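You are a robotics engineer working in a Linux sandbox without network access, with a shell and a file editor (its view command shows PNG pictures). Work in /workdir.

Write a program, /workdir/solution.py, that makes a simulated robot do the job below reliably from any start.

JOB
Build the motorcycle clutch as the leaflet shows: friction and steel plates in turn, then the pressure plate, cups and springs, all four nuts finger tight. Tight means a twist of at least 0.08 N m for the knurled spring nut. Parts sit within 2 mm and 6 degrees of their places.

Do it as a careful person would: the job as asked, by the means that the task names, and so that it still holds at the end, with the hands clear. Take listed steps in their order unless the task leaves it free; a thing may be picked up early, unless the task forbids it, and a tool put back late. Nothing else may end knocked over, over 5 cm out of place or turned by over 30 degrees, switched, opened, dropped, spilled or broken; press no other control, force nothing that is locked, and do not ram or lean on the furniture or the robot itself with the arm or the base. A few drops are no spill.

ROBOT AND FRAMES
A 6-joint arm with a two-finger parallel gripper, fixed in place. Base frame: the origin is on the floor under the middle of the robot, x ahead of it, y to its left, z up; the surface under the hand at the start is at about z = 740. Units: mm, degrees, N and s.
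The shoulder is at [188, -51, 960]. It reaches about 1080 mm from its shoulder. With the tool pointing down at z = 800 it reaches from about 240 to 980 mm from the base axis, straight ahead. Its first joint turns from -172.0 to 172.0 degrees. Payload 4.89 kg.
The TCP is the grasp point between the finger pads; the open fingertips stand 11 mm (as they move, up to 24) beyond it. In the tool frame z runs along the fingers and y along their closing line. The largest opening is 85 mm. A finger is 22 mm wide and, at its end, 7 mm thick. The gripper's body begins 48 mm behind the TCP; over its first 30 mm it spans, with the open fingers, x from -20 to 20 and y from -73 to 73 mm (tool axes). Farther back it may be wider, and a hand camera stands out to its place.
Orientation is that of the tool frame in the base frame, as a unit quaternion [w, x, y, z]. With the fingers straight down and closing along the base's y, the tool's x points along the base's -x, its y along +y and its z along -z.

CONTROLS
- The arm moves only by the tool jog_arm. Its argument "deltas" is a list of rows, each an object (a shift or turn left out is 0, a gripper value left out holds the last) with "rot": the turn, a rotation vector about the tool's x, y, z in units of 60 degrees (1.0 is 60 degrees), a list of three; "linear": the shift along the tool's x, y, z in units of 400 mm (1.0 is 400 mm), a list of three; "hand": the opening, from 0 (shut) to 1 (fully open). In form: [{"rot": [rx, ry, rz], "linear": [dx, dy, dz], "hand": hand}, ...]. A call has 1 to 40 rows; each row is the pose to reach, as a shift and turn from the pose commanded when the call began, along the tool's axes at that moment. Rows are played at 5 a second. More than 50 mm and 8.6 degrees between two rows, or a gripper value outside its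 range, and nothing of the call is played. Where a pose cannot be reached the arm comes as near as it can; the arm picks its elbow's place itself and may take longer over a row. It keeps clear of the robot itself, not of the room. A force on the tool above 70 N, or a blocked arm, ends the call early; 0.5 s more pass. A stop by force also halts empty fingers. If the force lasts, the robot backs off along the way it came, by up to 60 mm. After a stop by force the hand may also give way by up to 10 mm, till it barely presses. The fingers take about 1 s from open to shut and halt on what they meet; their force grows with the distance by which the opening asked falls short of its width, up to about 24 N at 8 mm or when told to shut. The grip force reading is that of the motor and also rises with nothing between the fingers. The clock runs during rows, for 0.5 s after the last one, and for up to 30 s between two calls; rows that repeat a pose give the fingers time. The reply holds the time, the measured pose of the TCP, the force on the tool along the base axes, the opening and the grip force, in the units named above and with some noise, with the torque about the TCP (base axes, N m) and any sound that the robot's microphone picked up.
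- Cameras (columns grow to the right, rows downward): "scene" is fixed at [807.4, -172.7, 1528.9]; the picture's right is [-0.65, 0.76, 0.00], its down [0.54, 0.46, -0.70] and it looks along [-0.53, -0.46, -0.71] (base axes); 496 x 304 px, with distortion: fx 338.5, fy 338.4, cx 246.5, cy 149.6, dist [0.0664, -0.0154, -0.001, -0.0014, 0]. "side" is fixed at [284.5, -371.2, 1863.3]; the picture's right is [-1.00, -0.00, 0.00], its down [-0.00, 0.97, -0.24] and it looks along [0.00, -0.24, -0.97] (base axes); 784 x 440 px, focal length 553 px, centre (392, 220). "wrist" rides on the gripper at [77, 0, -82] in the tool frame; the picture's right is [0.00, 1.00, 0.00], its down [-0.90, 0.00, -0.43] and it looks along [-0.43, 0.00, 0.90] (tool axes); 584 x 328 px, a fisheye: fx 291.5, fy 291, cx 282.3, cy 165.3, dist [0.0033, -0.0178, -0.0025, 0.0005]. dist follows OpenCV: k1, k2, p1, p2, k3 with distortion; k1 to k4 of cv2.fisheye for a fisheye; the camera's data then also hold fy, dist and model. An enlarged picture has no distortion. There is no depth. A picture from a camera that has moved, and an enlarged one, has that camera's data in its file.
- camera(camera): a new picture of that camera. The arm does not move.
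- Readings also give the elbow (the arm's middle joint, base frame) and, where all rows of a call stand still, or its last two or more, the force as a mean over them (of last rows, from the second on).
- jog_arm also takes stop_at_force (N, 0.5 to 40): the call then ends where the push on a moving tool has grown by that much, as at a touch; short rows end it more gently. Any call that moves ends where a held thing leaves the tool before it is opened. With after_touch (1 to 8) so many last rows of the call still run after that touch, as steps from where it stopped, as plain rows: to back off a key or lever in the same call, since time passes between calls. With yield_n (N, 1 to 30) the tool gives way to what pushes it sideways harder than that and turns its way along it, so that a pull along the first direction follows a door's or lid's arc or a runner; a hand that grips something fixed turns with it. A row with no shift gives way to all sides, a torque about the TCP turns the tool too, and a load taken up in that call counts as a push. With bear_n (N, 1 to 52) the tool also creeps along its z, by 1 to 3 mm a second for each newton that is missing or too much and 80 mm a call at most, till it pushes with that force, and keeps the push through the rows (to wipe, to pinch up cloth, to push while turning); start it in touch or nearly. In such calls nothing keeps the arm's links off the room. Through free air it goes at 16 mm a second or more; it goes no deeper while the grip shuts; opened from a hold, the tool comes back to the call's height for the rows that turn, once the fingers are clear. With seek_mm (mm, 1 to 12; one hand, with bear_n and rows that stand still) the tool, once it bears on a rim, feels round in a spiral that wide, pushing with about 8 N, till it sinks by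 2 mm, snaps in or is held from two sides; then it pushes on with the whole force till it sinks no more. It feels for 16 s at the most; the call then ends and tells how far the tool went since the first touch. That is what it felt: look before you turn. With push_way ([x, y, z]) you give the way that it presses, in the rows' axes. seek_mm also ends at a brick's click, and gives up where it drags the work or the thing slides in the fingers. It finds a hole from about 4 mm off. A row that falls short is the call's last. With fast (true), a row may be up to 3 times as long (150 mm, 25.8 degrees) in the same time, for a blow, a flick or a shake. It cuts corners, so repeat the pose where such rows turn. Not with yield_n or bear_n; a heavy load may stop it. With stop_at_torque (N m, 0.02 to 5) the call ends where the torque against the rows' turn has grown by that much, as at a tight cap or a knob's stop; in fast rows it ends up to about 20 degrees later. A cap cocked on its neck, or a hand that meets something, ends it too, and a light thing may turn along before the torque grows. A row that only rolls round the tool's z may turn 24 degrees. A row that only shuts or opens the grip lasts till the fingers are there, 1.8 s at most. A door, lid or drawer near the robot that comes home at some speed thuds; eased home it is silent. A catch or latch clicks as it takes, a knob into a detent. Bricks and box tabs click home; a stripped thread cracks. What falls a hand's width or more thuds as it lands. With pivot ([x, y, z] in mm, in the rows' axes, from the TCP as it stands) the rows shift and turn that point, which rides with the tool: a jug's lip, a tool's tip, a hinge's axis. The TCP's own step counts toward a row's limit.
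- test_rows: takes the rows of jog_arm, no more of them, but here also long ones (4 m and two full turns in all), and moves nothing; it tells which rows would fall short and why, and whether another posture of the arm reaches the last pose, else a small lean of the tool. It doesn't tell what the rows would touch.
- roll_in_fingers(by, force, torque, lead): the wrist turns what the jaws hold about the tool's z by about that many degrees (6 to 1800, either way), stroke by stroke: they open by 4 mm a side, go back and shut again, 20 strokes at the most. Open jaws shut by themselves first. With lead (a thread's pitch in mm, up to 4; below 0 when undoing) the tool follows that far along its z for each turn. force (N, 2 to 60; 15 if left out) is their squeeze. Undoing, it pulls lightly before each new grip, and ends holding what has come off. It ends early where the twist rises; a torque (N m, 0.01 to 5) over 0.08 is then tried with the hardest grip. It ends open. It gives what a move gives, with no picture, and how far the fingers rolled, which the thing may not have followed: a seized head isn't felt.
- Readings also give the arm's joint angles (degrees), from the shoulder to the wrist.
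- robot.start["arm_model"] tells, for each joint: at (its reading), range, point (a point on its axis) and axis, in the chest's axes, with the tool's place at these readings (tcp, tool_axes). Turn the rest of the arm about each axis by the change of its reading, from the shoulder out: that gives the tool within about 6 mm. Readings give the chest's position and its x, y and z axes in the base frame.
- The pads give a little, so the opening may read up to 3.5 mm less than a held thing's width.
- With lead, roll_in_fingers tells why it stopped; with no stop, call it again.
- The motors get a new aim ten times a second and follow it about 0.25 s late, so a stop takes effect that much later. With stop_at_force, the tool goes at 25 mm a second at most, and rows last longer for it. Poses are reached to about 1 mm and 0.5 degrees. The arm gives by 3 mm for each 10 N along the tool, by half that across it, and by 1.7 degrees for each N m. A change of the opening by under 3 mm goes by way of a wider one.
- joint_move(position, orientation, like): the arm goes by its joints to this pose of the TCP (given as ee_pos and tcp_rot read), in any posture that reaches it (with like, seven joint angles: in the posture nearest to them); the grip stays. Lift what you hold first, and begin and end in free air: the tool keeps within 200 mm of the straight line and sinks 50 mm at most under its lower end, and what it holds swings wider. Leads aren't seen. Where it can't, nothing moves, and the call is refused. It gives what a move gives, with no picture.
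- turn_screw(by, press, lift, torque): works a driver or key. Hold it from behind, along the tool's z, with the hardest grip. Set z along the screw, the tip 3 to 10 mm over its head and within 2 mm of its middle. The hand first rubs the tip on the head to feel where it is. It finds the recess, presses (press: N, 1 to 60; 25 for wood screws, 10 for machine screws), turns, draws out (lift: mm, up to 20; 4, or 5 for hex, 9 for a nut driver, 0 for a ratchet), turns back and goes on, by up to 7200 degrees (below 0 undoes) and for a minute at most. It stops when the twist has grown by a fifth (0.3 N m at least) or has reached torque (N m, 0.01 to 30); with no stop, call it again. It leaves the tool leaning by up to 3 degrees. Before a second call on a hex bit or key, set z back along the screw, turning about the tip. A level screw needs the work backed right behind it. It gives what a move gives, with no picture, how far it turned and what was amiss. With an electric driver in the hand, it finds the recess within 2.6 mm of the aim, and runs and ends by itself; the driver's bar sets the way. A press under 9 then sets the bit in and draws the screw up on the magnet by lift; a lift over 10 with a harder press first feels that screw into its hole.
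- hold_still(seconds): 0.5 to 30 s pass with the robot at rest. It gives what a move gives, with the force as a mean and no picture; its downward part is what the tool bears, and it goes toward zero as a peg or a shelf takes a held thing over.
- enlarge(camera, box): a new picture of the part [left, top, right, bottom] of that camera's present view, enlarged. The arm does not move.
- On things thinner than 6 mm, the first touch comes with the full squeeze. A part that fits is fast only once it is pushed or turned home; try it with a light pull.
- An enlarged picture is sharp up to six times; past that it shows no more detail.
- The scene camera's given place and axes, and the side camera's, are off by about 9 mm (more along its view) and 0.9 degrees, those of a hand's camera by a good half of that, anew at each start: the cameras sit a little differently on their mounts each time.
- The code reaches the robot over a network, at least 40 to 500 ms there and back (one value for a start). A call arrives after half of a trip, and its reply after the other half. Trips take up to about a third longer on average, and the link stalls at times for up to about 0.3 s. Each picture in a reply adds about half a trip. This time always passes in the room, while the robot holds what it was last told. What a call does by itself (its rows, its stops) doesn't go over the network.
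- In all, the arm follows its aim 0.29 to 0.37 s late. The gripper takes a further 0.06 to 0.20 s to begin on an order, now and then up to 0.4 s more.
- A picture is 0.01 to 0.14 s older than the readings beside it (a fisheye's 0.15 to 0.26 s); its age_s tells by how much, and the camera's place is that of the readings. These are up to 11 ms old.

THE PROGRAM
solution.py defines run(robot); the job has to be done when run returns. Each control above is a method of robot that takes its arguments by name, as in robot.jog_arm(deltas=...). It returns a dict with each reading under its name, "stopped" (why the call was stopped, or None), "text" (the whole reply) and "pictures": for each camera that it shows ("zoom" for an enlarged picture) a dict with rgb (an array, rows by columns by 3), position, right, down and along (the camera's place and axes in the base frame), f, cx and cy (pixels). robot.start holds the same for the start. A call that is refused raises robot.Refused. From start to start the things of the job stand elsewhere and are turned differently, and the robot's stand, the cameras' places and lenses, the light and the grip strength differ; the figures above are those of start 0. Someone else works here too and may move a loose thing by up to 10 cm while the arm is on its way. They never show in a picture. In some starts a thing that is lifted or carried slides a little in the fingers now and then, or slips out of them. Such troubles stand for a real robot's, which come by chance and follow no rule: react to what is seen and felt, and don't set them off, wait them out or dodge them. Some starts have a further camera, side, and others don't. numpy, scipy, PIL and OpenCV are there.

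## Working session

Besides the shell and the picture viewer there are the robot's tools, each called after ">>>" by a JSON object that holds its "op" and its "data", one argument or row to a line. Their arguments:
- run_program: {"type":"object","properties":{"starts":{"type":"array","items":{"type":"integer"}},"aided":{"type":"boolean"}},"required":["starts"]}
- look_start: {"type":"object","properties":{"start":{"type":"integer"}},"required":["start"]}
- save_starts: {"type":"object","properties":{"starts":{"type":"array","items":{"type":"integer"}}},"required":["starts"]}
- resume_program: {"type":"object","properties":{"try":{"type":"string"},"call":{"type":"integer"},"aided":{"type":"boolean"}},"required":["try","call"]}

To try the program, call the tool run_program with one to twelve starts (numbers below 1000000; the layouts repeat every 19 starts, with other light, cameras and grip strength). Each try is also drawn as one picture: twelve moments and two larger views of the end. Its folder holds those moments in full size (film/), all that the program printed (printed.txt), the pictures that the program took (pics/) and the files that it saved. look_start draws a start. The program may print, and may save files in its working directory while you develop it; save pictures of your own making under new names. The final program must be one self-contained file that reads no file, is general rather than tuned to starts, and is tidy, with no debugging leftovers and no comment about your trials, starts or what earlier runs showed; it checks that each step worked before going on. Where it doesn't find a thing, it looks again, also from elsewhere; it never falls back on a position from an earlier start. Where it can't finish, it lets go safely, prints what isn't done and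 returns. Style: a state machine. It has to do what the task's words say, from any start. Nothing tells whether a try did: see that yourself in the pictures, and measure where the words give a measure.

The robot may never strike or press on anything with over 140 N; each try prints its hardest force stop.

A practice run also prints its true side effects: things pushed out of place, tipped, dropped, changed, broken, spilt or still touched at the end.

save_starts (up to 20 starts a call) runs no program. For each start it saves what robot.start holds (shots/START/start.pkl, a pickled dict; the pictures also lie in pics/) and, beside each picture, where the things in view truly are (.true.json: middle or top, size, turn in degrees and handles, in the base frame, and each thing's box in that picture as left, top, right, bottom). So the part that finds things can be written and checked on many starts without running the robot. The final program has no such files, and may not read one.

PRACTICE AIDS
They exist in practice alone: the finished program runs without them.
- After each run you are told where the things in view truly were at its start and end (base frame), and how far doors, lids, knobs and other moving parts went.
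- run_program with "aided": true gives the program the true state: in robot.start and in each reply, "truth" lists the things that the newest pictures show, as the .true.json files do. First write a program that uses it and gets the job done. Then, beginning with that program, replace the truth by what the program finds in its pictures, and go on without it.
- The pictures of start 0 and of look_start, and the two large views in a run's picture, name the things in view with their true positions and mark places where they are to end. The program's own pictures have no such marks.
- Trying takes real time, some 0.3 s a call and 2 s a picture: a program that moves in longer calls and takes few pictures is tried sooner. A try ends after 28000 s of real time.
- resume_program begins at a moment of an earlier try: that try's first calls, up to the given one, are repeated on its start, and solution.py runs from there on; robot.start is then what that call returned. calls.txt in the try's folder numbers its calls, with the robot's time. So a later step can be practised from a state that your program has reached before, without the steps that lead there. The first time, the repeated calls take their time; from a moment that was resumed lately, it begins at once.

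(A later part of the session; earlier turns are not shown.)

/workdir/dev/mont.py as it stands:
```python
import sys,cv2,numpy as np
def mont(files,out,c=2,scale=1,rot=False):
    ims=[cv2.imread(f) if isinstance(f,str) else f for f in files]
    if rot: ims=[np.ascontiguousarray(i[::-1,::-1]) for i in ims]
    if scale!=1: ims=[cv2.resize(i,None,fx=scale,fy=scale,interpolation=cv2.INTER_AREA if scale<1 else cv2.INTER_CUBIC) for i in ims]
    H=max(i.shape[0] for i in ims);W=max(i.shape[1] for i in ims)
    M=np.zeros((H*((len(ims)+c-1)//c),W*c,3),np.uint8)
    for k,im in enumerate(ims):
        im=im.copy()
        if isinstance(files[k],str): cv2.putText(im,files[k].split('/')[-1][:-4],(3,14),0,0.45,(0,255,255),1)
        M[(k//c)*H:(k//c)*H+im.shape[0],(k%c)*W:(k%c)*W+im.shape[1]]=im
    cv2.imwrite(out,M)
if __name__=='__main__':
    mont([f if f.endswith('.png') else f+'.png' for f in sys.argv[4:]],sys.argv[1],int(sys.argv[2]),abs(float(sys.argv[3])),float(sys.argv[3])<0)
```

>>> {"op": "run_program", "data": {
  "starts": [1,2,3,4,7,8],
  "aided": true
}}

```text
start 1: the simulator could not run this start; take another

start 2: the simulator could not run this start; take another

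start 3: the simulator could not run this start; take another

start 4: the program ran to its end; ended at 3927 s after 1662 calls; force stops 0; side effects: none; picture: runs/017_start4/film.png
truly, at the start (base frame, mm): friction plate middle [395.0, -527.0, 755.0], turned 180.0 degrees; steel clutch plate middle [15.0, -527.0, 754.0], turned -177.0 degrees; friction plate middle [395.0, -697.0, 755.0], turned 176.0 degrees; steel clutch plate middle [15.0, -697.0, 754.0], turned 178.0 degrees; friction plate middle [555.0, -502.0, 754.0], turned -177.0 degrees; steel clutch plate middle [-155.0, -527.0, 754.0], turned -179.0 degrees; friction plate middle [565.0, -697.0, 755.0], turned 177.0 degrees; pressure plate middle [-207.0, -565.0, 766.0], turned -131.0 degrees; spring cup middle [131.0, -547.0, 750.0], turned -130.0 degrees; clutch spring middle [262.0, -790.0, 755.0], turned -87.0 degrees; spring cup middle [281.0, -523.0, 750.0], turned -148.0 degrees; clutch spring middle [98.0, -432.0, 755.0], turned -139.0 degrees; spring cup middle [170.0, -443.0, 750.0], turned 56.0 degrees; clutch spring middle [218.0, -465.0, 755.0], turned 149.0 degrees; spring cup middle [193.0, -567.0, 750.0], turned -113.0 degrees; clutch spring middle [118.0, -606.0, 755.0], turned 78.0 degrees
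truly, at the end (base frame, mm): friction plate middle [205.0, -690.0, 780.0], turned -180.0 degrees; steel clutch plate middle [205.0, -690.0, 784.0], turned -180.0 degrees; friction plate middle [205.0, -691.0, 774.0], turned -180.0 degrees; steel clutch plate middle [205.0, -691.0, 777.0], turned -180.0 degrees; friction plate middle [205.0, -690.0, 793.0], turned -180.0 degrees; steel clutch plate middle [205.0, -690.0, 790.0], turned 0.0 degrees; friction plate middle [205.0, -690.0, 787.0], turned 180.0 degrees; pressure plate middle [205.0, -690.0, 806.0], turned -90.0 degrees; spring cup middle [137.0, -563.0, 750.0], turned -126.0 degrees; clutch spring middle [262.0, -790.0, 755.0], turned -87.0 degrees; spring cup middle [265.0, -531.0, 750.0], turned -160.0 degrees; clutch spring middle [98.0, -432.0, 755.0], turned -139.0 degrees; spring cup middle [175.0, -500.0, 750.0], turned 57.0 degrees; clutch spring middle [218.0, -465.0, 755.0], turned 149.0 degrees; spring cup middle [200.0, -558.0, 750.0], turned -102.0 degrees; clutch spring middle [118.0, -606.0, 755.0], turned 78.0 degrees
c452 carry: stopped in row 4: the held thing left the tool; the commanded pose is now the measured one
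c458 pick: the cup is not where it was
c463 inspect: no grip fits the cup
c465 inspect: no grip fits the cup
c499 carry: the cup slipped out
c503 inspect: no grip fits the cup
c590 pick: the fingers hold 0.0 mm, not a cup
c855 carry: stopped in row 4: the held thing left the tool; the commanded pose is now the measured one
c1167 carry: the cup slipped out
c1333 pick: the fingers hold 0.3 mm, not a cup
c1337 inspect: no grip fits the cup
c1491 pick: the fingers hold 0.1 mm, not a cup
c1534 inspect: no grip fits the cup
c1556 inspect: no grip fits the cup
c1558 inspect: no grip fits the cup
c1560 inspect: no grip fits the cup
c1564 pick: the cup is not where it was
c1567 inspect: no grip fits the cup
c1569 inspect: no grip fits the cup
c1571 inspect: no grip fits the cup
c1573 inspect: no grip fits the cup
c1575 inspect: no grip fits the cup
c1598 inspect: no grip fits the cup
c1658 inspect: no grip fits the cup
c1660 inspect: no grip fits the cup
c1662 inspect: no grip fits the cup
c1662 END t3927 seated 8 troubles 26

start 7: the program ran to its end; ended at 4541 s after 2045 calls; force stops 0; side effects: none; picture: runs/017_start7/film.png
truly, at the start (base frame, mm): friction plate middle [793.0, -23.0, 755.0], turned -135.0 degrees; steel clutch plate middle [525.0, -291.0, 754.0], turned -132.0 degrees; friction plate middle [914.0, -143.0, 755.0], turned -139.0 degrees; steel clutch plate middle [645.0, -412.0, 754.0], turned -137.0 degrees; friction plate middle [907.0, 118.0, 755.0], turned -132.0 degrees; steel clutch plate middle [426.0, -410.0, 754.0], turned -130.0 degrees; friction plate middle [1034.0, -23.0, 755.0], turned -138.0 degrees; pressure plate middle [599.0, -491.0, 766.0], turned -26.0 degrees; spring cup middle [832.0, -346.0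, 750.0], turned 27.0 degrees; clutch spring middle [728.0, -358.0, 755.0], turned -34.0 degrees; spring cup middle [691.0, -177.0, 750.0], turned -63.0 degrees; clutch spring middle [571.0, -205.0, 755.0], turned -115.0 degrees; spring cup middle [646.0, -247.0, 750.0], turned -171.0 degrees; clutch spring middle [341.0, -335.0, 755.0], turned 174.0 degrees; spring cup middle [683.0, -302.0, 750.0], turned 133.0 degrees; clutch spring middle [703.0, -101.0, 755.0], turned -24.0 degrees
truly, at the end (base frame, mm): friction plate middle [775.0, -272.0, 780.0], turned -135.0 degrees; steel clutch plate middle [775.0, -272.0, 777.0], turned -135.0 degrees; friction plate middle [774.0, -272.0, 774.0], turned -135.0 degrees; steel clutch plate middle [774.0, -272.0, 784.0], turned -135.0 degrees; friction plate middle [774.0, -272.0, 793.0], turned -135.0 degrees; steel clutch plate middle [774.0, -273.0, 790.0], turned -45.0 degrees; friction plate middle [775.0, -272.0, 787.0], turned -135.0 degrees; pressure plate middle [774.0, -272.0, 806.0], turned -45.0 degrees; spring cup middle [662.0, -246.0, 752.0], turned 61.0 degrees; clutch spring middle [728.0, -358.0, 755.0], turned -34.0 degrees; spring cup middle [704.0, -169.0, 752.0], turned -69.0 degrees; clutch spring middle [571.0, -205.0, 755.0], turned -115.0 degrees; spring cup middle [641.0, -149.0, 750.0], turned -132.0 degrees; clutch spring middle [341.0, -335.0, 755.0], turned 174.0 degrees; spring cup middle [655.0, -82.0, 752.0], turned 136.0 degrees; clutch spring middle [703.0, -101.0, 755.0], turned -24.0 degrees
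c131 carry: the steel plate slipped out
c181 carry: stopped in row 8: the held thing left the tool; the commanded pose is now the measured one
c333 pick: the fingers hold 0.1 mm, not a cup
c390 pick: the fingers hold 0.0 mm, not a cup
c505 pick: the fingers hold 0.0 mm, not a cup
c1695 set_aside: stopped in row 5: the held thing left the tool; the commanded pose is now the measured one
c1710 pick: the fingers hold 20.4 mm, not a cup
c1754 pick: the fingers hold 0.0 mm, not a cup
c1763 pick: the fingers hold 0.0 mm, not a cup
c1819 carry: stopped in row 4: the held thing left the tool; the commanded pose is now the measured one
c1823 inspect: no grip fits the cup
c1825 inspect: no grip fits the cup
c1827 inspect: no grip fits the cup
c1837 pick: the fingers hold 0.0 mm, not a cup
c1841 inspect: no grip fits the cup
c1843 inspect: no grip fits the cup
c1845 inspect: no grip fits the cup
c1858 carry: the cup slipped out
c1862 inspect: no grip fits the cup
c1866 pick: the cup is not where it was
c1869 inspect: no grip fits the cup
c2027 carry: the cup slipped out
c2035 pick: the cup is not where it was
c2039 pick: the cup is not where it was
c2043 inspect: no grip fits the cup
c2045 inspect: no grip fits the cup
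c2045 END t4541 seated 8 troubles 26

start 8: the program ran to its end; ended at 7137 s after 3492 calls; force stops 0; side effects: none; picture: runs/017_start8/film.png
truly, at the start (base frame, mm): friction plate middle [495.0, -577.0, 755.0], turned -180.0 degrees; steel clutch plate middle [115.0, -577.0, 754.0], turned -177.0 degrees; friction plate middle [495.0, -747.0, 755.0], turned 176.0 degrees; steel clutch plate middle [115.0, -747.0, 754.0], turned 178.0 degrees; friction plate middle [687.0, -549.0, 753.0], turned -171.0 degrees; steel clutch plate middle [-55.0, -577.0, 754.0], turned -179.0 degrees; friction plate middle [665.0, -747.0, 755.0], turned 177.0 degrees; pressure plate middle [76.0, -655.0, 766.0], turned 146.0 degrees; spring cup middle [370.0, -649.0, 750.0], turned 149.0 degrees; clutch spring middle [215.0, -822.0, 755.0], turned 110.0 degrees; spring cup middle [293.0, -607.0, 750.0], turned -172.0 degrees; clutch spring middle [209.0, -517.0, 755.0], turned 106.0 degrees; spring cup middle [262.0, -840.0, 750.0], turned -100.0 degrees; clutch spring middle [480.0, -480.0, 755.0], turned -7.0 degrees; spring cup middle [226.0, -587.0, 750.0], turned 36.0 degrees; clutch spring middle [255.0, -652.0, 755.0], turned -5.0 degrees
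truly, at the end (base frame, mm): friction plate middle [305.0, -740.0, 780.0], turned 180.0 degrees; steel clutch plate middle [305.0, -740.0, 784.0], turned -180.0 degrees; friction plate middle [305.0, -740.0, 774.0], turned -180.0 degrees; steel clutch plate middle [305.0, -740.0, 777.0], turned 180.0 degrees; friction plate middle [305.0, -740.0, 793.0], turned 135.0 degrees; steel clutch plate middle [305.0, -740.0, 790.0], turned -180.0 degrees; friction plate middle [304.0, -740.0, 787.0], turned -180.0 degrees; pressure plate middle [305.0, -740.0, 806.0], turned -90.0 degrees; spring cup middle [372.0, -606.0, 752.0], turned -93.0 degrees; clutch spring middle [215.0, -822.0, 755.0], turned 110.0 degrees; spring cup middle [293.0, -607.0, 750.0], turned -172.0 degrees; clutch spring middle [209.0, -517.0, 755.0], turned 106.0 degrees; spring cup middle [323.0, -565.0, 752.0], turned -122.0 degrees; clutch spring middle [480.0, -480.0, 755.0], turned -7.0 degrees; spring cup middle [245.0, -579.0, 750.0], turned 37.0 degrees; clutch spring middle [255.0, -652.0, 755.0], turned -5.0 degrees
c454 inspect: no grip fits the cup
c1576 pick: the fingers hold 0.0 mm, not a cup
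c1630 inspect: no grip fits the cup
c1632 inspect: no grip fits the cup
c2578 pick: the fingers hold 0.0 mm, not a cup
c2582 inspect: no grip fits the cup
c2625 pick: the fingers hold 0.1 mm, not a cup
c2642 set_aside: stopped in row 5: the held thing left the tool; the commanded pose is now the measured one
c2647 inspect: no grip fits the cup
c2649 inspect: no grip fits the cup
c2651 inspect: no grip fits the cup
c2653 inspect: no grip fits the cup
c2863 pick: the fingers hold 0.0 mm, not a cup
c2989 pick: the fingers hold 0.0 mm, not a cup
c3241 pick: the fingers hold 0.0 mm, not a cup
c3328 pick: the fingers hold 0.0 mm, not a cup
c3432 set_aside: the cup slipped out
c3437 inspect: no grip fits the cup
c3439 inspect: no grip fits the cup
c3441 inspect: no grip fits the cup
c3443 inspect: no grip fits the cup
c3445 inspect: no grip fits the cup
c3449 inspect: no grip fits the cup
c3451 inspect: no grip fits the cup
c3490 inspect: no grip fits the cup
c3492 inspect: no grip fits the cup
c3492 END t7137 seated 8 troubles 26
```

```bash
cd /workdir; for s in 4 7 8; do echo == $s; grep -E "inject|caught|rub_home|sits|calibrated|lowered|release" runs/017_start$s/log.txt | head -27 | cut -c1-110; done; grep -n -m1 "#8" runs/017_start8/log.txt; grep -m1 -A22 "#8" runs/017_start8/log.txt | cut -c1-120
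```

```text
== 4
   calibrated 12 0.3930101644327049 (205.0 -689.9 739.9 y-0.1 t0.0)
   release [ 0.13 -0.37 -0.27  0.04  0.04  0.27]
   sits friction plate (-0.6 0.0 0.8 y0.1 t0.3) a0.82 c1.00
   release [ 0.07 -0.06  0.2   0.07 -0.01 -0.17]
  inject [0.81 1.02 0.  ]
   sits steel plate (-0.2 -0.5 0.8 y0.1 t0.5) a0.62 c1.00
   release [ 0.06  0.02  0.94  0.17  0.06 -0.28]
   sits friction plate (0.0 0.1 0.9 y0.1 t0.3) a0.82 c1.00
   lowered True [0.02 0.11 0.23] [ 0.1  0.1 -0.5]
   release [-0.17  0.25 -0.35  0.04 -0.16 -0.06]
   sits steel plate (0.2 -0.1 1.3 y0.4 t0.3) a0.68 c1.00
   release [ 0.08 -0.11  0.5   0.1  -0.09 -0.25]
   sits friction plate (-0.5 0.0 1.0 y-0.2 t0.2) a0.92 c1.00
   lowered True [-0.54  0.38 -0.43] [ 0.6  0.3 -1. ]
   lowered True [ 0.21 -0.83  0.84] [-0.4  0.   0.3]
   release [-0.07 -0.17  0.46  0.27 -0.01 -0.08]
   sits steel plate (0.3 0.3 1.6 y-0.2 t0.3) a0.94 c1.00
   sits steel plate (0.3 0.4 1.6 y-0.1 t0.3) a0.94 c1.00
   release [ 0.02 -0.23  0.33  0.23  0.16 -0.11]
   sits friction plate (0.6 0.4 1.3 y0.1 t0.2) a0.93 c1.00
   lowered True [-0.64  0.07  1.02] [0.  0.5 1.8]
   release [-0.22 -0.04  1.11 -0.02  0.14  0.01]
   sits pressure plate (0.3 -0.1 1.4 y0.0 t0.1) a0.93 c1.00
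   lowered True [0.67 0.6  0.15] [-0.7 -0.4  0.4]
   lowered True [ 0.35 -0.25  0.51] [ 0.5 -0.3 -0.4]
   lowered True [0.1  0.13 0.82] [0.4 1.  3.9]
   lowered True [-0.5  -0.51  0.82] [0.  0.6 1.8]
== 7
   calibrated 12 0.37413506449139633 (774.2 -272.1 740.5 y45.1 t0.0)
   release [-0.15  0.05 -0.04 -0.18  0.01  0.04]
   sits friction plate (-0.0 -0.3 0.6 y0.3 t0.3) a0.80 c1.00
   release [-0.12  0.18  0.04  0.1   0.1  -0.25]
  inject [ 0.56 -1.17  0.  ]
   sits steel plate (0.3 -0.1 1.4 y-0.1 t0.1) a0.61 c1.00
   release [-0.03 -0.08  0.35  0.03  0.1  -0.13]
   sits friction plate (0.6 0.1 0.7 y0.2 t0.5) a0.83 c1.00
   lowered True [-1.01  0.26  0.73] [0.5 1.  3. ]
   release [-0.29 -0.17 -0.41  0.05  0.09 -0.39]
   sits steel plate (-0.4 0.1 4.7 y0.8 t4.0) a0.53 c1.00
   sits steel plate (-0.6 0.5 1.5 y0.3 t0.1) a0.65 c1.00
   release [ 0.09 -0.14  0.34 -0.17 -0.05  0.03]
   sits friction plate (0.4 0.1 0.7 y-0.2 t0.3) a0.87 c1.00
   release [ 0.56 -0.49  0.38 -0.07 -0.14 -0.03]
   sits steel plate (-0.8 -0.1 1.4 y-0.1 t0.1) a0.90 c1.00
   release [-0.14 -0.1  -0.59  0.17 -0.    0.  ]
   sits friction plate (0.3 -0.5 1.5 y-0.2 t0.1) a0.88 c1.00
   lowered True [ 0.5  -0.66  1.35] [-0.4  0.3 -1.4]
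   release [ 0.    0.14  1.05  0.01  0.19 -0.03]
   sits pressure plate (-0.1 0.3 1.1 y0.1 t0.1) a0.94 c1.00
   lowered True [0.07 1.05 0.48] [-1.4 -0.4  3.7]
   lowered True [-0.27  0.53  0.38] [ 0.3  0.3 -0.2]
   lowered True [ 0.55 -0.23  0.02] [-1.2  0.6  3.2]
   lowered True [-0.23  0.15  0.78] [-0.4  0.3  3.3]
   lowered True [-0.05 -0.02  0.8 ] [-0.2  0.3  2. ]
   lowered True [-0.18  0.62  0.67] [0.4 0.  1.1]
== 8
   calibrated 12 0.3522873395726397 (304.9 -739.8 739.9 y-0.0 t0.0)
   release [-0.03 -0.06  0.59 -0.23  0.1   0.27]
   sits friction plate (-0.2 0.1 0.8 y0.0 t0.1) a0.87 c1.00
   lowered True [-0.76 -0.32  1.33] [-0.3 -0.6 -0.8]
   release [-0.37  0.15  0.18 -0.02  0.13 -0.06]
  inject [ 1.06 -0.76  0.  ]
   sits steel plate (0.0 -0.1 12.2 y0.2 t9.9) a0.77 c1.00
   sits steel plate (-0.2 -0.9 14.8 y0.2 t4.2) a0.62 c1.00
   caught (0.3 -0.4 48.3 y45.1 t10.1) 0.49206094997100747
[c154 t234] rub_home 
   sits steel plate (0.4 0.3 1.1 y0.9 t0.2) a0.57 c1.00
   release [-0.35 -0.12  0.86 -0.06  0.18  0.16]
   sits friction plate (0.3 -0.0 1.4 y-0.1 t0.2) a0.87 c1.00
   release [-0.08 -0.18  0.28  0.01  0.01 -0.09]
   sits steel plate (-0.1 -0.3 1.2 y0.1 t0.2) a0.66 c1.00
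   lowered True [-0.18  0.54  0.17] [-0.2  0.  -0.4]
   release [ 0.16 -0.05  0.21 -0.02  0.26  0.07]
   sits friction plate (-0.4 0.5 1.3 y0.2 t0.2) a0.82 c1.00
   lowered True [-0.45 -0.92 -0.33] [ 0.4 -0.6 -0.1]
   release [-0.21 -0.03 -0.54  0.03  0.18  0.13]
   sits steel plate (-0.2 0.5 1.6 y-0.1 t0.2) a0.95 c1.00
   sits steel plate (-0.3 0.4 1.6 y-0.1 t0.1) a0.91 c1.00
   caught (-0.3 0.4 50.3 y-0.1 t0.0) 0.7553254224286797
[c355 t529] rub_home 
   sits steel plate (0.1 0.3 1.4 y0.1 t0.1) a0.94 c1.00
   release [ 0.09  0.15  0.77  0.26  0.07 -0.07]
   sits friction plate (0.2 -0.0 1.3 y0.3 t0.2) a0.80 c1.00
123:[c431 t649] inspect #8 cup (65.3 91.5 0.0 y0.0 t0.0)
[c431 t649] inspect #8 cup (65.3 91.5 0.0 y0.0 t0.0)
[c433 t651] pick lean 10 sq 0 open 38.0 low 0
    fit pick v76 d [ 0.15 -0.1   0.53] [0.1 0.1 0. ] a0.80
[c440 t676] carry 
    fit see_held v77 d [-0.01 -0.01 -0.16] [ 0.3 -0.   0.1] a0.70
    fit see_held v77 d [-0.01  0.47 -0.18] [-0.9 -0.1 -0.1] a0.75
    fit see_held v77 d [ 0.09 -0.11 -0.24] [0.7 0.1 0. ] a0.68
[c444 t681] set_aside 
    fit see_held v78 d [ 0.06  0.21 -0.13] [-0.5 -0.1 -0.1] a0.82
   lowered True [-0.59  1.79  1.06] [-0.9  1.3  2.8]
[c451 t692] inspect #8 cup (-11.8 133.6 0.0 y0.0 t0.0)
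inspect: no grip fits the cup
[c454 t695] recover 
[c454 t695] inspect #8 cup (60.1 131.9 0.0 y0.0 t0.1)
[c456 t727] pick lean 10 sq 0 open 38.0 low 0
    fit pick v81 d [ 0.21 -0.24  0.6 ] [-0.  0. -0.] a0.79
[c462 t749] carry 
    fit see_held v82 d [ 0.09  0.17 -0.07] [-0.3 -0.1 -0.1] a0.71
    fit see_held v82 d [ 0.18  0.21 -0.15] [-0.5  0.  -0. ] a0.72
    fit see_held v82 d [-0.56  0.49  0.28] [-1.3 -1.1 -0.1] a0.74
[c466 t753] set_aside 
    fit see_held v83 d [ 0.1  -0.06 -0.03] [0.1 0.  0. ] a0.79
    fit see_held v83 d [ 0.13 -0.07 -0.08] [0.1 0.  0. ] a0.79
```

```bash
cd /workdir; ls -la runs/ | grep 017; ls -la runs/017_start8 | head -20; du -sh runs/017*; free -g; uptime
```

```text
drwxr-xr-x  4 agent agent 4096 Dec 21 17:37 017_start1
drwxr-xr-x  4 agent agent 4096 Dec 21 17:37 017_start2
drwxr-xr-x  4 agent agent 4096 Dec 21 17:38 017_start3
drwxr-xr-x  4 agent agent 4096 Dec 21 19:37 017_start4
drwxr-xr-x  4 agent agent 4096 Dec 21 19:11 017_start7
drwxr-xr-x  4 agent agent 4096 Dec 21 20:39 017_start8
total 398148
drwxr-xr-x  4 agent agent      4096 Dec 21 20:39 .
drwxr-xr-x 36 agent agent      4096 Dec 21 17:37 ..
-rw-r--r--  1 agent agent     75064 Jan  1  1970 calls.txt
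drwxr-xr-x  2 agent agent      4096 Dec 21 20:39 film
-rw-r--r--  1 agent agent   1585244 Jan  1  1970 film.png
-rw-r--r--  1 agent agent         0 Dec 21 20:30 lens.ok
-rw-r--r--  1 agent agent     84696 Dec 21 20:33 log.txt
drwxr-xr-x  2 agent agent     49152 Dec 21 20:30 pics
-rw-r--r--  1 agent agent      1122 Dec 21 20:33 printed.txt
-rw-r--r--  1 agent agent     98686 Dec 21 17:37 solution.py
-rw-r--r--  1 agent agent  82046604 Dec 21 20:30 states.pkl
-rw-r--r--  1 agent agent    416017 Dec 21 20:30 trace.txt
-rw-r--r--  1 agent agent 323295568 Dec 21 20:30 views.pkl
1.2G	runs/017_start1
1.2G	runs/017_start2
1.3G	runs/017_start3
371M	runs/017_start4
420M	runs/017_start7
643M	runs/017_start8
               total        used        free      shared  buff/cache   available
Mem:               3           0           3           0           0           3
Swap:              0           0           0
 22:01:20 up  5:17,  0 users,  load average: 0.27, 0.66, 1.04
```

```bash
cd /workdir; for s in 1 2 3; do ls -la runs/017_start$s | sed -n 4,12p; wc -l runs/017_start$s/trace.txt; grep -c . runs/017_start$s/log.txt; grep -E "inject|caught|rub_home|sits steel|calibrated" runs/017_start$s/log.txt | head; grep -v '^[[ {]' runs/017_start$s/log.txt | cut -c1-60 | uniq -c | head -8; done
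```

```text
drwxr-xr-x  2 agent agent    274432 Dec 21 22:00 .link
-rw-r--r--  1 agent agent         0 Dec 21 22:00 lens.ok
-rw-r--r--  1 agent agent    151466 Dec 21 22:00 log.txt
drwxr-xr-x  2 agent agent     69632 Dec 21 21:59 pics
-rw-r--r--  1 agent agent       162 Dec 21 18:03 printed.txt
-rw-r--r--  1 agent agent     98686 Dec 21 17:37 solution.py
-rw-r--r--  1 agent agent 133908681 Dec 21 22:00 states.pkl
-rw-r--r--  1 agent agent    711153 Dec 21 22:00 trace.txt
-rw-r--r--  1 agent agent 570517457 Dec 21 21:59 views.pkl
5854 runs/017_start1/trace.txt
2849
   calibrated 12 0.3550492804895152 (254.9 -590.0 739.9 y-0.0 t0.0)
  inject [-1.3  -0.06  0.  ]
   sits steel plate (0.3 0.3 1.0 y-0.5 t0.6) a0.64 c1.00
   sits steel plate (0.2 0.0 4.7 y-0.2 t2.9) a0.57 c1.00
   sits steel plate (-0.2 0.4 5.1 y0.0 t5.7) a0.52 c1.00
   caught (0.1 -0.1 43.6 y-0.7 t0.2) 0.39779020550984506
[c188 t342] rub_home 
   sits steel plate (-0.2 -0.3 1.2 y-0.7 t0.3) a0.74 c1.00
   sits steel plate (-0.5 0.3 1.5 y-0.3 t0.2) a0.90 c1.00
      1 pick: the fingers hold 0.1 mm, not a cup
      1 inspect: no grip fits the cup
      1 pick: the fingers hold 0.0 mm, not a cup
      1 inspect: no grip fits the cup
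drwxr-xr-x  2 agent agent    270336 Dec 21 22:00 .link
-rw-r--r--  1 agent agent         0 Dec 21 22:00 lens.ok
-rw-r--r--  1 agent agent    122766 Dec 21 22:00 log.txt
drwxr-xr-x  2 agent agent     77824 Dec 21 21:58 pics
-rw-r--r--  1 agent agent         0 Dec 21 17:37 printed.txt
-rw-r--r--  1 agent agent     98686 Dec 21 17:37 solution.py
-rw-r--r--  1 agent agent 139847990 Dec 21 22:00 states.pkl
-rw-r--r--  1 agent agent    613327 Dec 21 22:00 trace.txt
-rw-r--r--  1 agent agent 549289430 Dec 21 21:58 views.pkl
5323 runs/017_start2/trace.txt
2439
   calibrated 12 0.3062059674535345 (204.9 -739.8 740.0 y-0.1 t0.0)
  inject [-0.39 -1.24  0.  ]
   sits steel plate (-0.0 -0.2 1.2 y0.1 t2.5) a0.62 c1.00
   sits steel plate (-0.2 -0.5 1.2 y0.0 t0.1) a0.66 c1.00
   sits steel plate (0.2 0.1 1.4 y-0.1 t0.1) a0.98 c1.00
drwxr-xr-x  2 agent agent    274432 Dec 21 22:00 .link
-rw-r--r--  1 agent agent         0 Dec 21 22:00 lens.ok
-rw-r--r--  1 agent agent    123537 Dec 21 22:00 log.txt
drwxr-xr-x  2 agent agent     73728 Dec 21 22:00 pics
-rw-r--r--  1 agent agent        35 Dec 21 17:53 printed.txt
-rw-r--r--  1 agent agent     98686 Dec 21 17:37 solution.py
-rw-r--r--  1 agent agent 149262274 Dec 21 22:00 states.pkl
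-rw-r--r--  1 agent agent    671240 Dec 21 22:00 trace.txt
-rw-r--r--  1 agent agent 631912889 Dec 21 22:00 views.pkl
5734 runs/017_start3/trace.txt
2498
   calibrated 12 0.36761555642842547 (254.8 -640.1 740.1 y-0.0 t0.0)
  inject [0.32 1.26 0.  ]
   sits steel plate (-0.1 -0.4 1.0 y0.4 t0.5) a0.65 c1.00
   sits steel plate (0.0 0.2 1.3 y0.0 t0.2) a0.65 c1.00
   sits steel plate (0.0 -0.5 1.6 y0.2 t0.1) a0.94 c1.00
   sits steel plate (0.4 -0.3 1.4 y0.1 t0.1) a0.93 c1.00
      1 inspect: no grip fits the cup
```

```bash
cd /workdir; wc -l src/*.py dev/*.py; df -h /workdir | tail -1; du -sh runs/* | tail -12; cat dev/mk.sh; cat dev/rec.py; cat dev/lib.py
```

```text
    99 src/10_geometry.py
    88 src/20_robot_model.py
   290 src/30_vision.py
   123 src/40_basket.py
   197 src/50_parts.py
   243 src/55_finding.py
   221 src/60_bench.py
    76 src/65_places.py
   183 src/70_arm.py
   421 src/80_job.py
    64 dev/base.py
    26 dev/e1.py
    33 dev/e2.py
    18 dev/e3.py
    64 dev/e4.py
    30 dev/e5.py
    55 dev/geo.py
     8 dev/inj1.py
    17 dev/k1.py
    16 dev/k2.py
    20 dev/kin.py
    53 dev/lib.py
    30 dev/m1.py
    24 dev/m2.py
    20 dev/m3.py
    41 dev/m4.py
    14 dev/mont.py
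   100 dev/rec.py
    16 dev/sv.py
     8 dev/t1.py
    26 dev/t10.py
    21 dev/t11.py
    14 dev/t12.py
    11 dev/t13.py
     8 dev/t14.py
    17 dev/t15.py
    13 dev/t16.py
    16 dev/t17.py
     7 dev/t18.py
    19 dev/t19.py
    11 dev/t2.py
     8 dev/t20.py
    43 dev/t21.py
    13 dev/t22.py
     8 dev/t23.py
    11 dev/t24.py
    34 dev/t3.py
    22 dev/t4.py
     6 dev/t5.py
    13 dev/t6.py
     9 dev/t7.py
    19 dev/t8.py
    23 dev/t9.py
  2970 total
/dev/vda        252G  7.3G   74G   9% /
6.6M	runs/015_start13
7.2M	runs/015_start5
30M	runs/016_start0
29M	runs/016_start13
33M	runs/016_start16
31M	runs/016_start6
1.2G	runs/017_start1
1.2G	runs/017_start2
1.3G	runs/017_start3
371M	runs/017_start4
420M	runs/017_start7
643M	runs/017_start8
#!/bin/bash
# usage: mk.sh ['extra python']
cd /workdir; cat src/[0-9]*.py dev/rec.py > solution.py; echo "$1" >> solution.py; python3 -c "import ast;ast.parse(open('solution.py').read())"


# ---- development recorder (not part of the final program)
import pickle as _pickle, time as _time, os as _os
_LOG = []; _TAG = ['']; _TRUTH = [None]; _CALLS = [0]; _JOB = [None]
def desc(f): return '(%.1f %.1f %.1f y%.1f t%.1f)' % (*f[:3, 3], yaw_of(f), tilt_of(f))
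np.set_printoptions(precision=2, suppress=True, linewidth=220)
_picture = Arm.picture
def _rec_picture(self, point, radius):
    v = _picture(self, point, radius)
    p = dict(v.picture); p['rgb'] = cv2.imencode('.png', np.asarray(p['rgb']))[1]
    J = _JOB[0]
    with open('views.pkl', 'ab') as f:
        _pickle.dump(dict(picture=p, error=self.mount_error, tool=v.tool, opening=v.opening, point=np.array(point), radius=radius, tint=self.tint,
                          tag=_TAG[0], t=self.reply['time_s'], n=len(_LOG), truth=_TRUTH[0], state=_freeze(J)), f)
    v.n = len(_LOG); _LOG.append(1)
    return v
Arm.picture = _rec_picture
def _fp(p): return None if p is None else dict({k: v for k, v in vars(p).items() if k not in ('kind', 'view')}, kind=p.kind.name)
def _freeze(J):
    B = J.bench
    if B is None: return None
    plain = lambda o: {k: v for k, v in vars(o).items() if isinstance(v, (int, float, np.ndarray, type(None), np.floating, np.integer)) and k not in ('shell', 'corners')}
    return dict(bench=plain(B), loose=[_fp(p) for p in B.loose], seated=[_fp(p) for p in B.seated], rails=B.rails, vacated=B.vacated[:],
                job=plain(J), part=_fp(J.part), grip=None if J.grip is None else dict(vars(J.grip)))
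def _tp(d):
    if d is None: return None
    K = {k.name: k for k in (FRICTION, STEEL, PRESSURE, CUP, SPRING, NUT)}
    p = Part(K[d['kind']], d['frame']); vars(p).update({k: v for k, v in d.items() if k != 'kind'}); return p
def _thaw(J, S):
    J.bench = Bench(S['bench']['frame']); vars(J.bench).update(S['bench'])
    J.bench.loose = [_tp(d) for d in S['loose']]; J.bench.seated = [_tp(d) for d in S['seated']]; J.bench.rails = S['rails']; J.bench.vacated = S['vacated']
    vars(J).update(S['job']); J.part = _tp(S['part'])
    if J.part is not None: J.part = next((p for p in J.bench.loose if np.allclose(p.frame, J.part.frame)), J.part)
    if S['grip']: J.grip = Grip.__new__(Grip); vars(J.grip).update(S['grip'])
class _Counted:
    def __init__(self, robot): self.robot = robot; self.start = robot.start; self.Refused = robot.Refused
    def __getattr__(self, name):
        f = getattr(self.robot, name)
        def call(**k):
            _CALLS[0] += 1
            r = f(**k)
            if r.get('truth') is not None: _TRUTH[0] = r['truth']
            with open('trace.txt', 'a') as t:
                t.write('%d %s %s %s\n' % (_CALLS[0], _TAG[0], name, ' '.join('%s=%s' % (q, r.get(q)) for q in ('time_s', 'ee_pos', 'contact_force', 'ft_torque', 'grip_width', 'stopped') if r.get(q) is not None)))
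            return r
        return call
_fit = fit_pose
def fit_pose(views, model, start, sigma):
    f, a = _fit(views, model, start, sigma)
    import sys
    who = sys._getframe(1).f_code.co_name
    if who not in ('confirm', 'seen_in', 'calibrate'):
        print('    fit', who, 'v%s' % getattr(views[-1], 'n', '?'), 'd', f[:3, 3] - start[:3, 3], turn_vector(f[:3, :3] @ start[:3, :3].T).round(1), 'a%.2f' % a)
    return f, a
def _wrap_state(name):
    f = getattr(Job, name)
    def state(self):
        _TAG[1:] = [_TAG[0]]; _TAG[0] = name; A = self.arm; B = self.bench
        with open('states.pkl', 'ab') as o:
            _pickle.dump(dict(call=_CALLS[0], name=name, S=_freeze(self), lens={k: (np.zeros(np.shape(v), np.uint8) if k == 'rgb' else v) for k, v in A.lens.items()} if name == 'find_basket' or not _os.path.exists('lens.ok') else None,
                              arm=dict(aim=A.aim, opening=A.opening, mounts=A.mounts, mount_error=A.mount_error, tint=A.tint)), o)
        open('lens.ok', 'w').close()
        info = ''
        if name == 'inspect': info = '#%d %s %s' % (len(B.seated), self.part.kind.name, desc(inverse(B.frame) @ self.part.frame))
        if name == 'pick': info = 'lean %.0f sq %d open %.1f low %d' % (180 - tilt_of(self.part.frame @ self.grip.tool), self.grip.square, self.grip.opening, self.grip.low)
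        if name == 'choose' and _TAG[1] == 'survey': info = ' '.join('%s%s' % (p.kind.name[:3], apply(inverse(B.frame), p.middle)[:2].round().astype(int).tolist()) for p in B.loose)
        if name != 'choose' or info: print('[c%d t%.0f] %s %s' % (_CALLS[0], A.reply['time_s'], name, info))
        if _STOP and _STOP(self, name): return None
        return f(self)
    state.__name__ = name
    setattr(Job, name, state)
_STOP = None; _RESUME = None
for _n in [n for n in vars(Job) if n in ('find_basket calibrate survey search choose inspect pick carry set_aside insert tighten check recover retreat review give_up rub_home grip_nut_again').split()]: _wrap_state(_n)
def run(robot):
    robot = _Counted(robot)
    if _RESUME:
        folder, call, first = _RESUME
        with open('/workdir/runs/%s/states.pkl' % folder, 'rb') as o:
            all_ = []
            while True:
                try: all_.append(_pickle.load(o))
                except EOFError: break
        d = [d for d in all_ if d['call'] == call and (first is None or d['name'] == first)][0]
        robot.start = dict(robot.start, pictures={'wrist': all_[0]['lens']})
        J = Job(robot); _thaw(J, d['S']); vars(J.arm).update(d['arm']); _CALLS[0] = call
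        J.find_basket = getattr(J, d['name'])
    else:
        J = Job(robot)
    _JOB[0] = J
    J.run()
    print('END t%.0f seated %d troubles %d' % (J.arm.reply['time_s'], len(J.bench.seated) if J.bench else -1, J.troubles))

_SUMMARY = []
_print = print
_log = open('log.txt', 'w')
def print(*a):
    t = ' '.join(str(x) for x in a)
    _log.write(t + '\n'); _log.flush()
    if t[:1] not in '[ {': _print('c%d' % _CALLS[0], t[:150])
import glob,sys,json,pickle
sys.path.insert(0,'/workdir/dev')
for f in sorted(glob.glob('/workdir/src/[0-9]*.py')): exec(compile(open(f).read(),f,'exec'))
from mont import mont
np.set_printoptions(precision=2,suppress=True,linewidth=220)
def truth(i):
    T={}
    for c in ['scene','wrist','side']:
        for v in json.load(open(f'/workdir/shots/{i}/pics/000_{c}.true.json')).values():
            if isinstance(v,list):
                for x in v: T[(x['name'],tuple(x['centre']))]=x
    return list(T.values())
def true_basket(i):
    f=[x for x in truth(i) if x['name']=='friction plate'][0]; return np.array(f['centre'])+rot_z(f['yaw']+180)@[-190,-163,-15]
def load(p): return pickle.load(open(p,'rb'))
def qpose(p,q): return pose(p,Rotation.from_quat([q[1],q[2],q[3],q[0]]).as_matrix())
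def draw(view,edges,img=None,col=(0,255,255),k=1):
    if img is None: img=cv2.resize(np.ascontiguousarray(view.picture['rgb'][:,:,::-1]),None,fx=k,fy=k,interpolation=cv2.INTER_CUBIC)
    for p in view.project(edges[:,:3]):
        if np.all(np.isfinite(p)) and abs(p).max()<5000: cv2.circle(img,tuple(int(round(x*16)) for x in (p+0.5)*k-0.5),12,col,-1,cv2.LINE_AA,4)
    return img
def tile(imgs,out,cols,scale=1.0):
    h=max(i.shape[0] for i in imgs); w=max(i.shape[1] for i in imgs); rows=(len(imgs)+cols-1)//cols
    M=np.zeros((rows*h,cols*w,3),np.uint8)
    for n,i in enumerate(imgs): M[n//cols*h:n//cols*h+i.shape[0],n%cols*w:n%cols*w+i.shape[1]]=i if i.ndim==3 else i[...,None]
    cv2.imwrite(out,cv2.resize(M,None,fx=scale,fy=scale,interpolation=cv2.INTER_AREA))
def label(img,t,y=14):
    cv2.putText(img,str(t),(3,y),cv2.FONT_HERSHEY_SIMPLEX,0.5,(0,0,0),3); cv2.putText(img,str(t),(3,y),cv2.FONT_HERSHEY_SIMPLEX,0.5,(0,255,255),1); return img
def desc(f): return '(%.1f %.1f %.1f y%.1f t%.1f)'%(*f[:3,3],yaw_of(f),tilt_of(f))
def views_of(run):
    out=[]
    with open(glob.glob(f'/workdir/runs/{run}*/views.pkl')[0] if not run.startswith('/') else run+'/views.pkl','rb') as f:
        while True:
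            try: out.append(pickle.load(f))
            except EOFError: return out
def mkview(d,error=None,tint=None):
    p=dict(d['picture']); p['rgb']=cv2.imdecode(p['rgb'],1)
    return View(p,d['error'] if error is None else error,d['tool'],d['opening'],d.get('tint',1.0) if tint is None else tint)
def bgr(v): return np.ascontiguousarray(v.picture['rgb'][:,:,::-1])
def states_of(run):
    out=[]
    with open(glob.glob(f'/workdir/runs/{run}*/states.pkl')[0],'rb') as f:
        while True:
            try: out.append(pickle.load(f))
            except EOFError: return out
def trace_of(run):
    import re
    T={}
    for l in open(glob.glob(f'/workdir/runs/{run}*/trace.txt')[0]):
        m=re.search(r'ee_pos=(\[.*?\])',l)
        if m: T[int(l.split()[0])]=np.array(eval(m.group(1)))
    return T
KK={k.name:k for k in (FRICTION,STEEL,PRESSURE,CUP,SPRING,NUT)}
```

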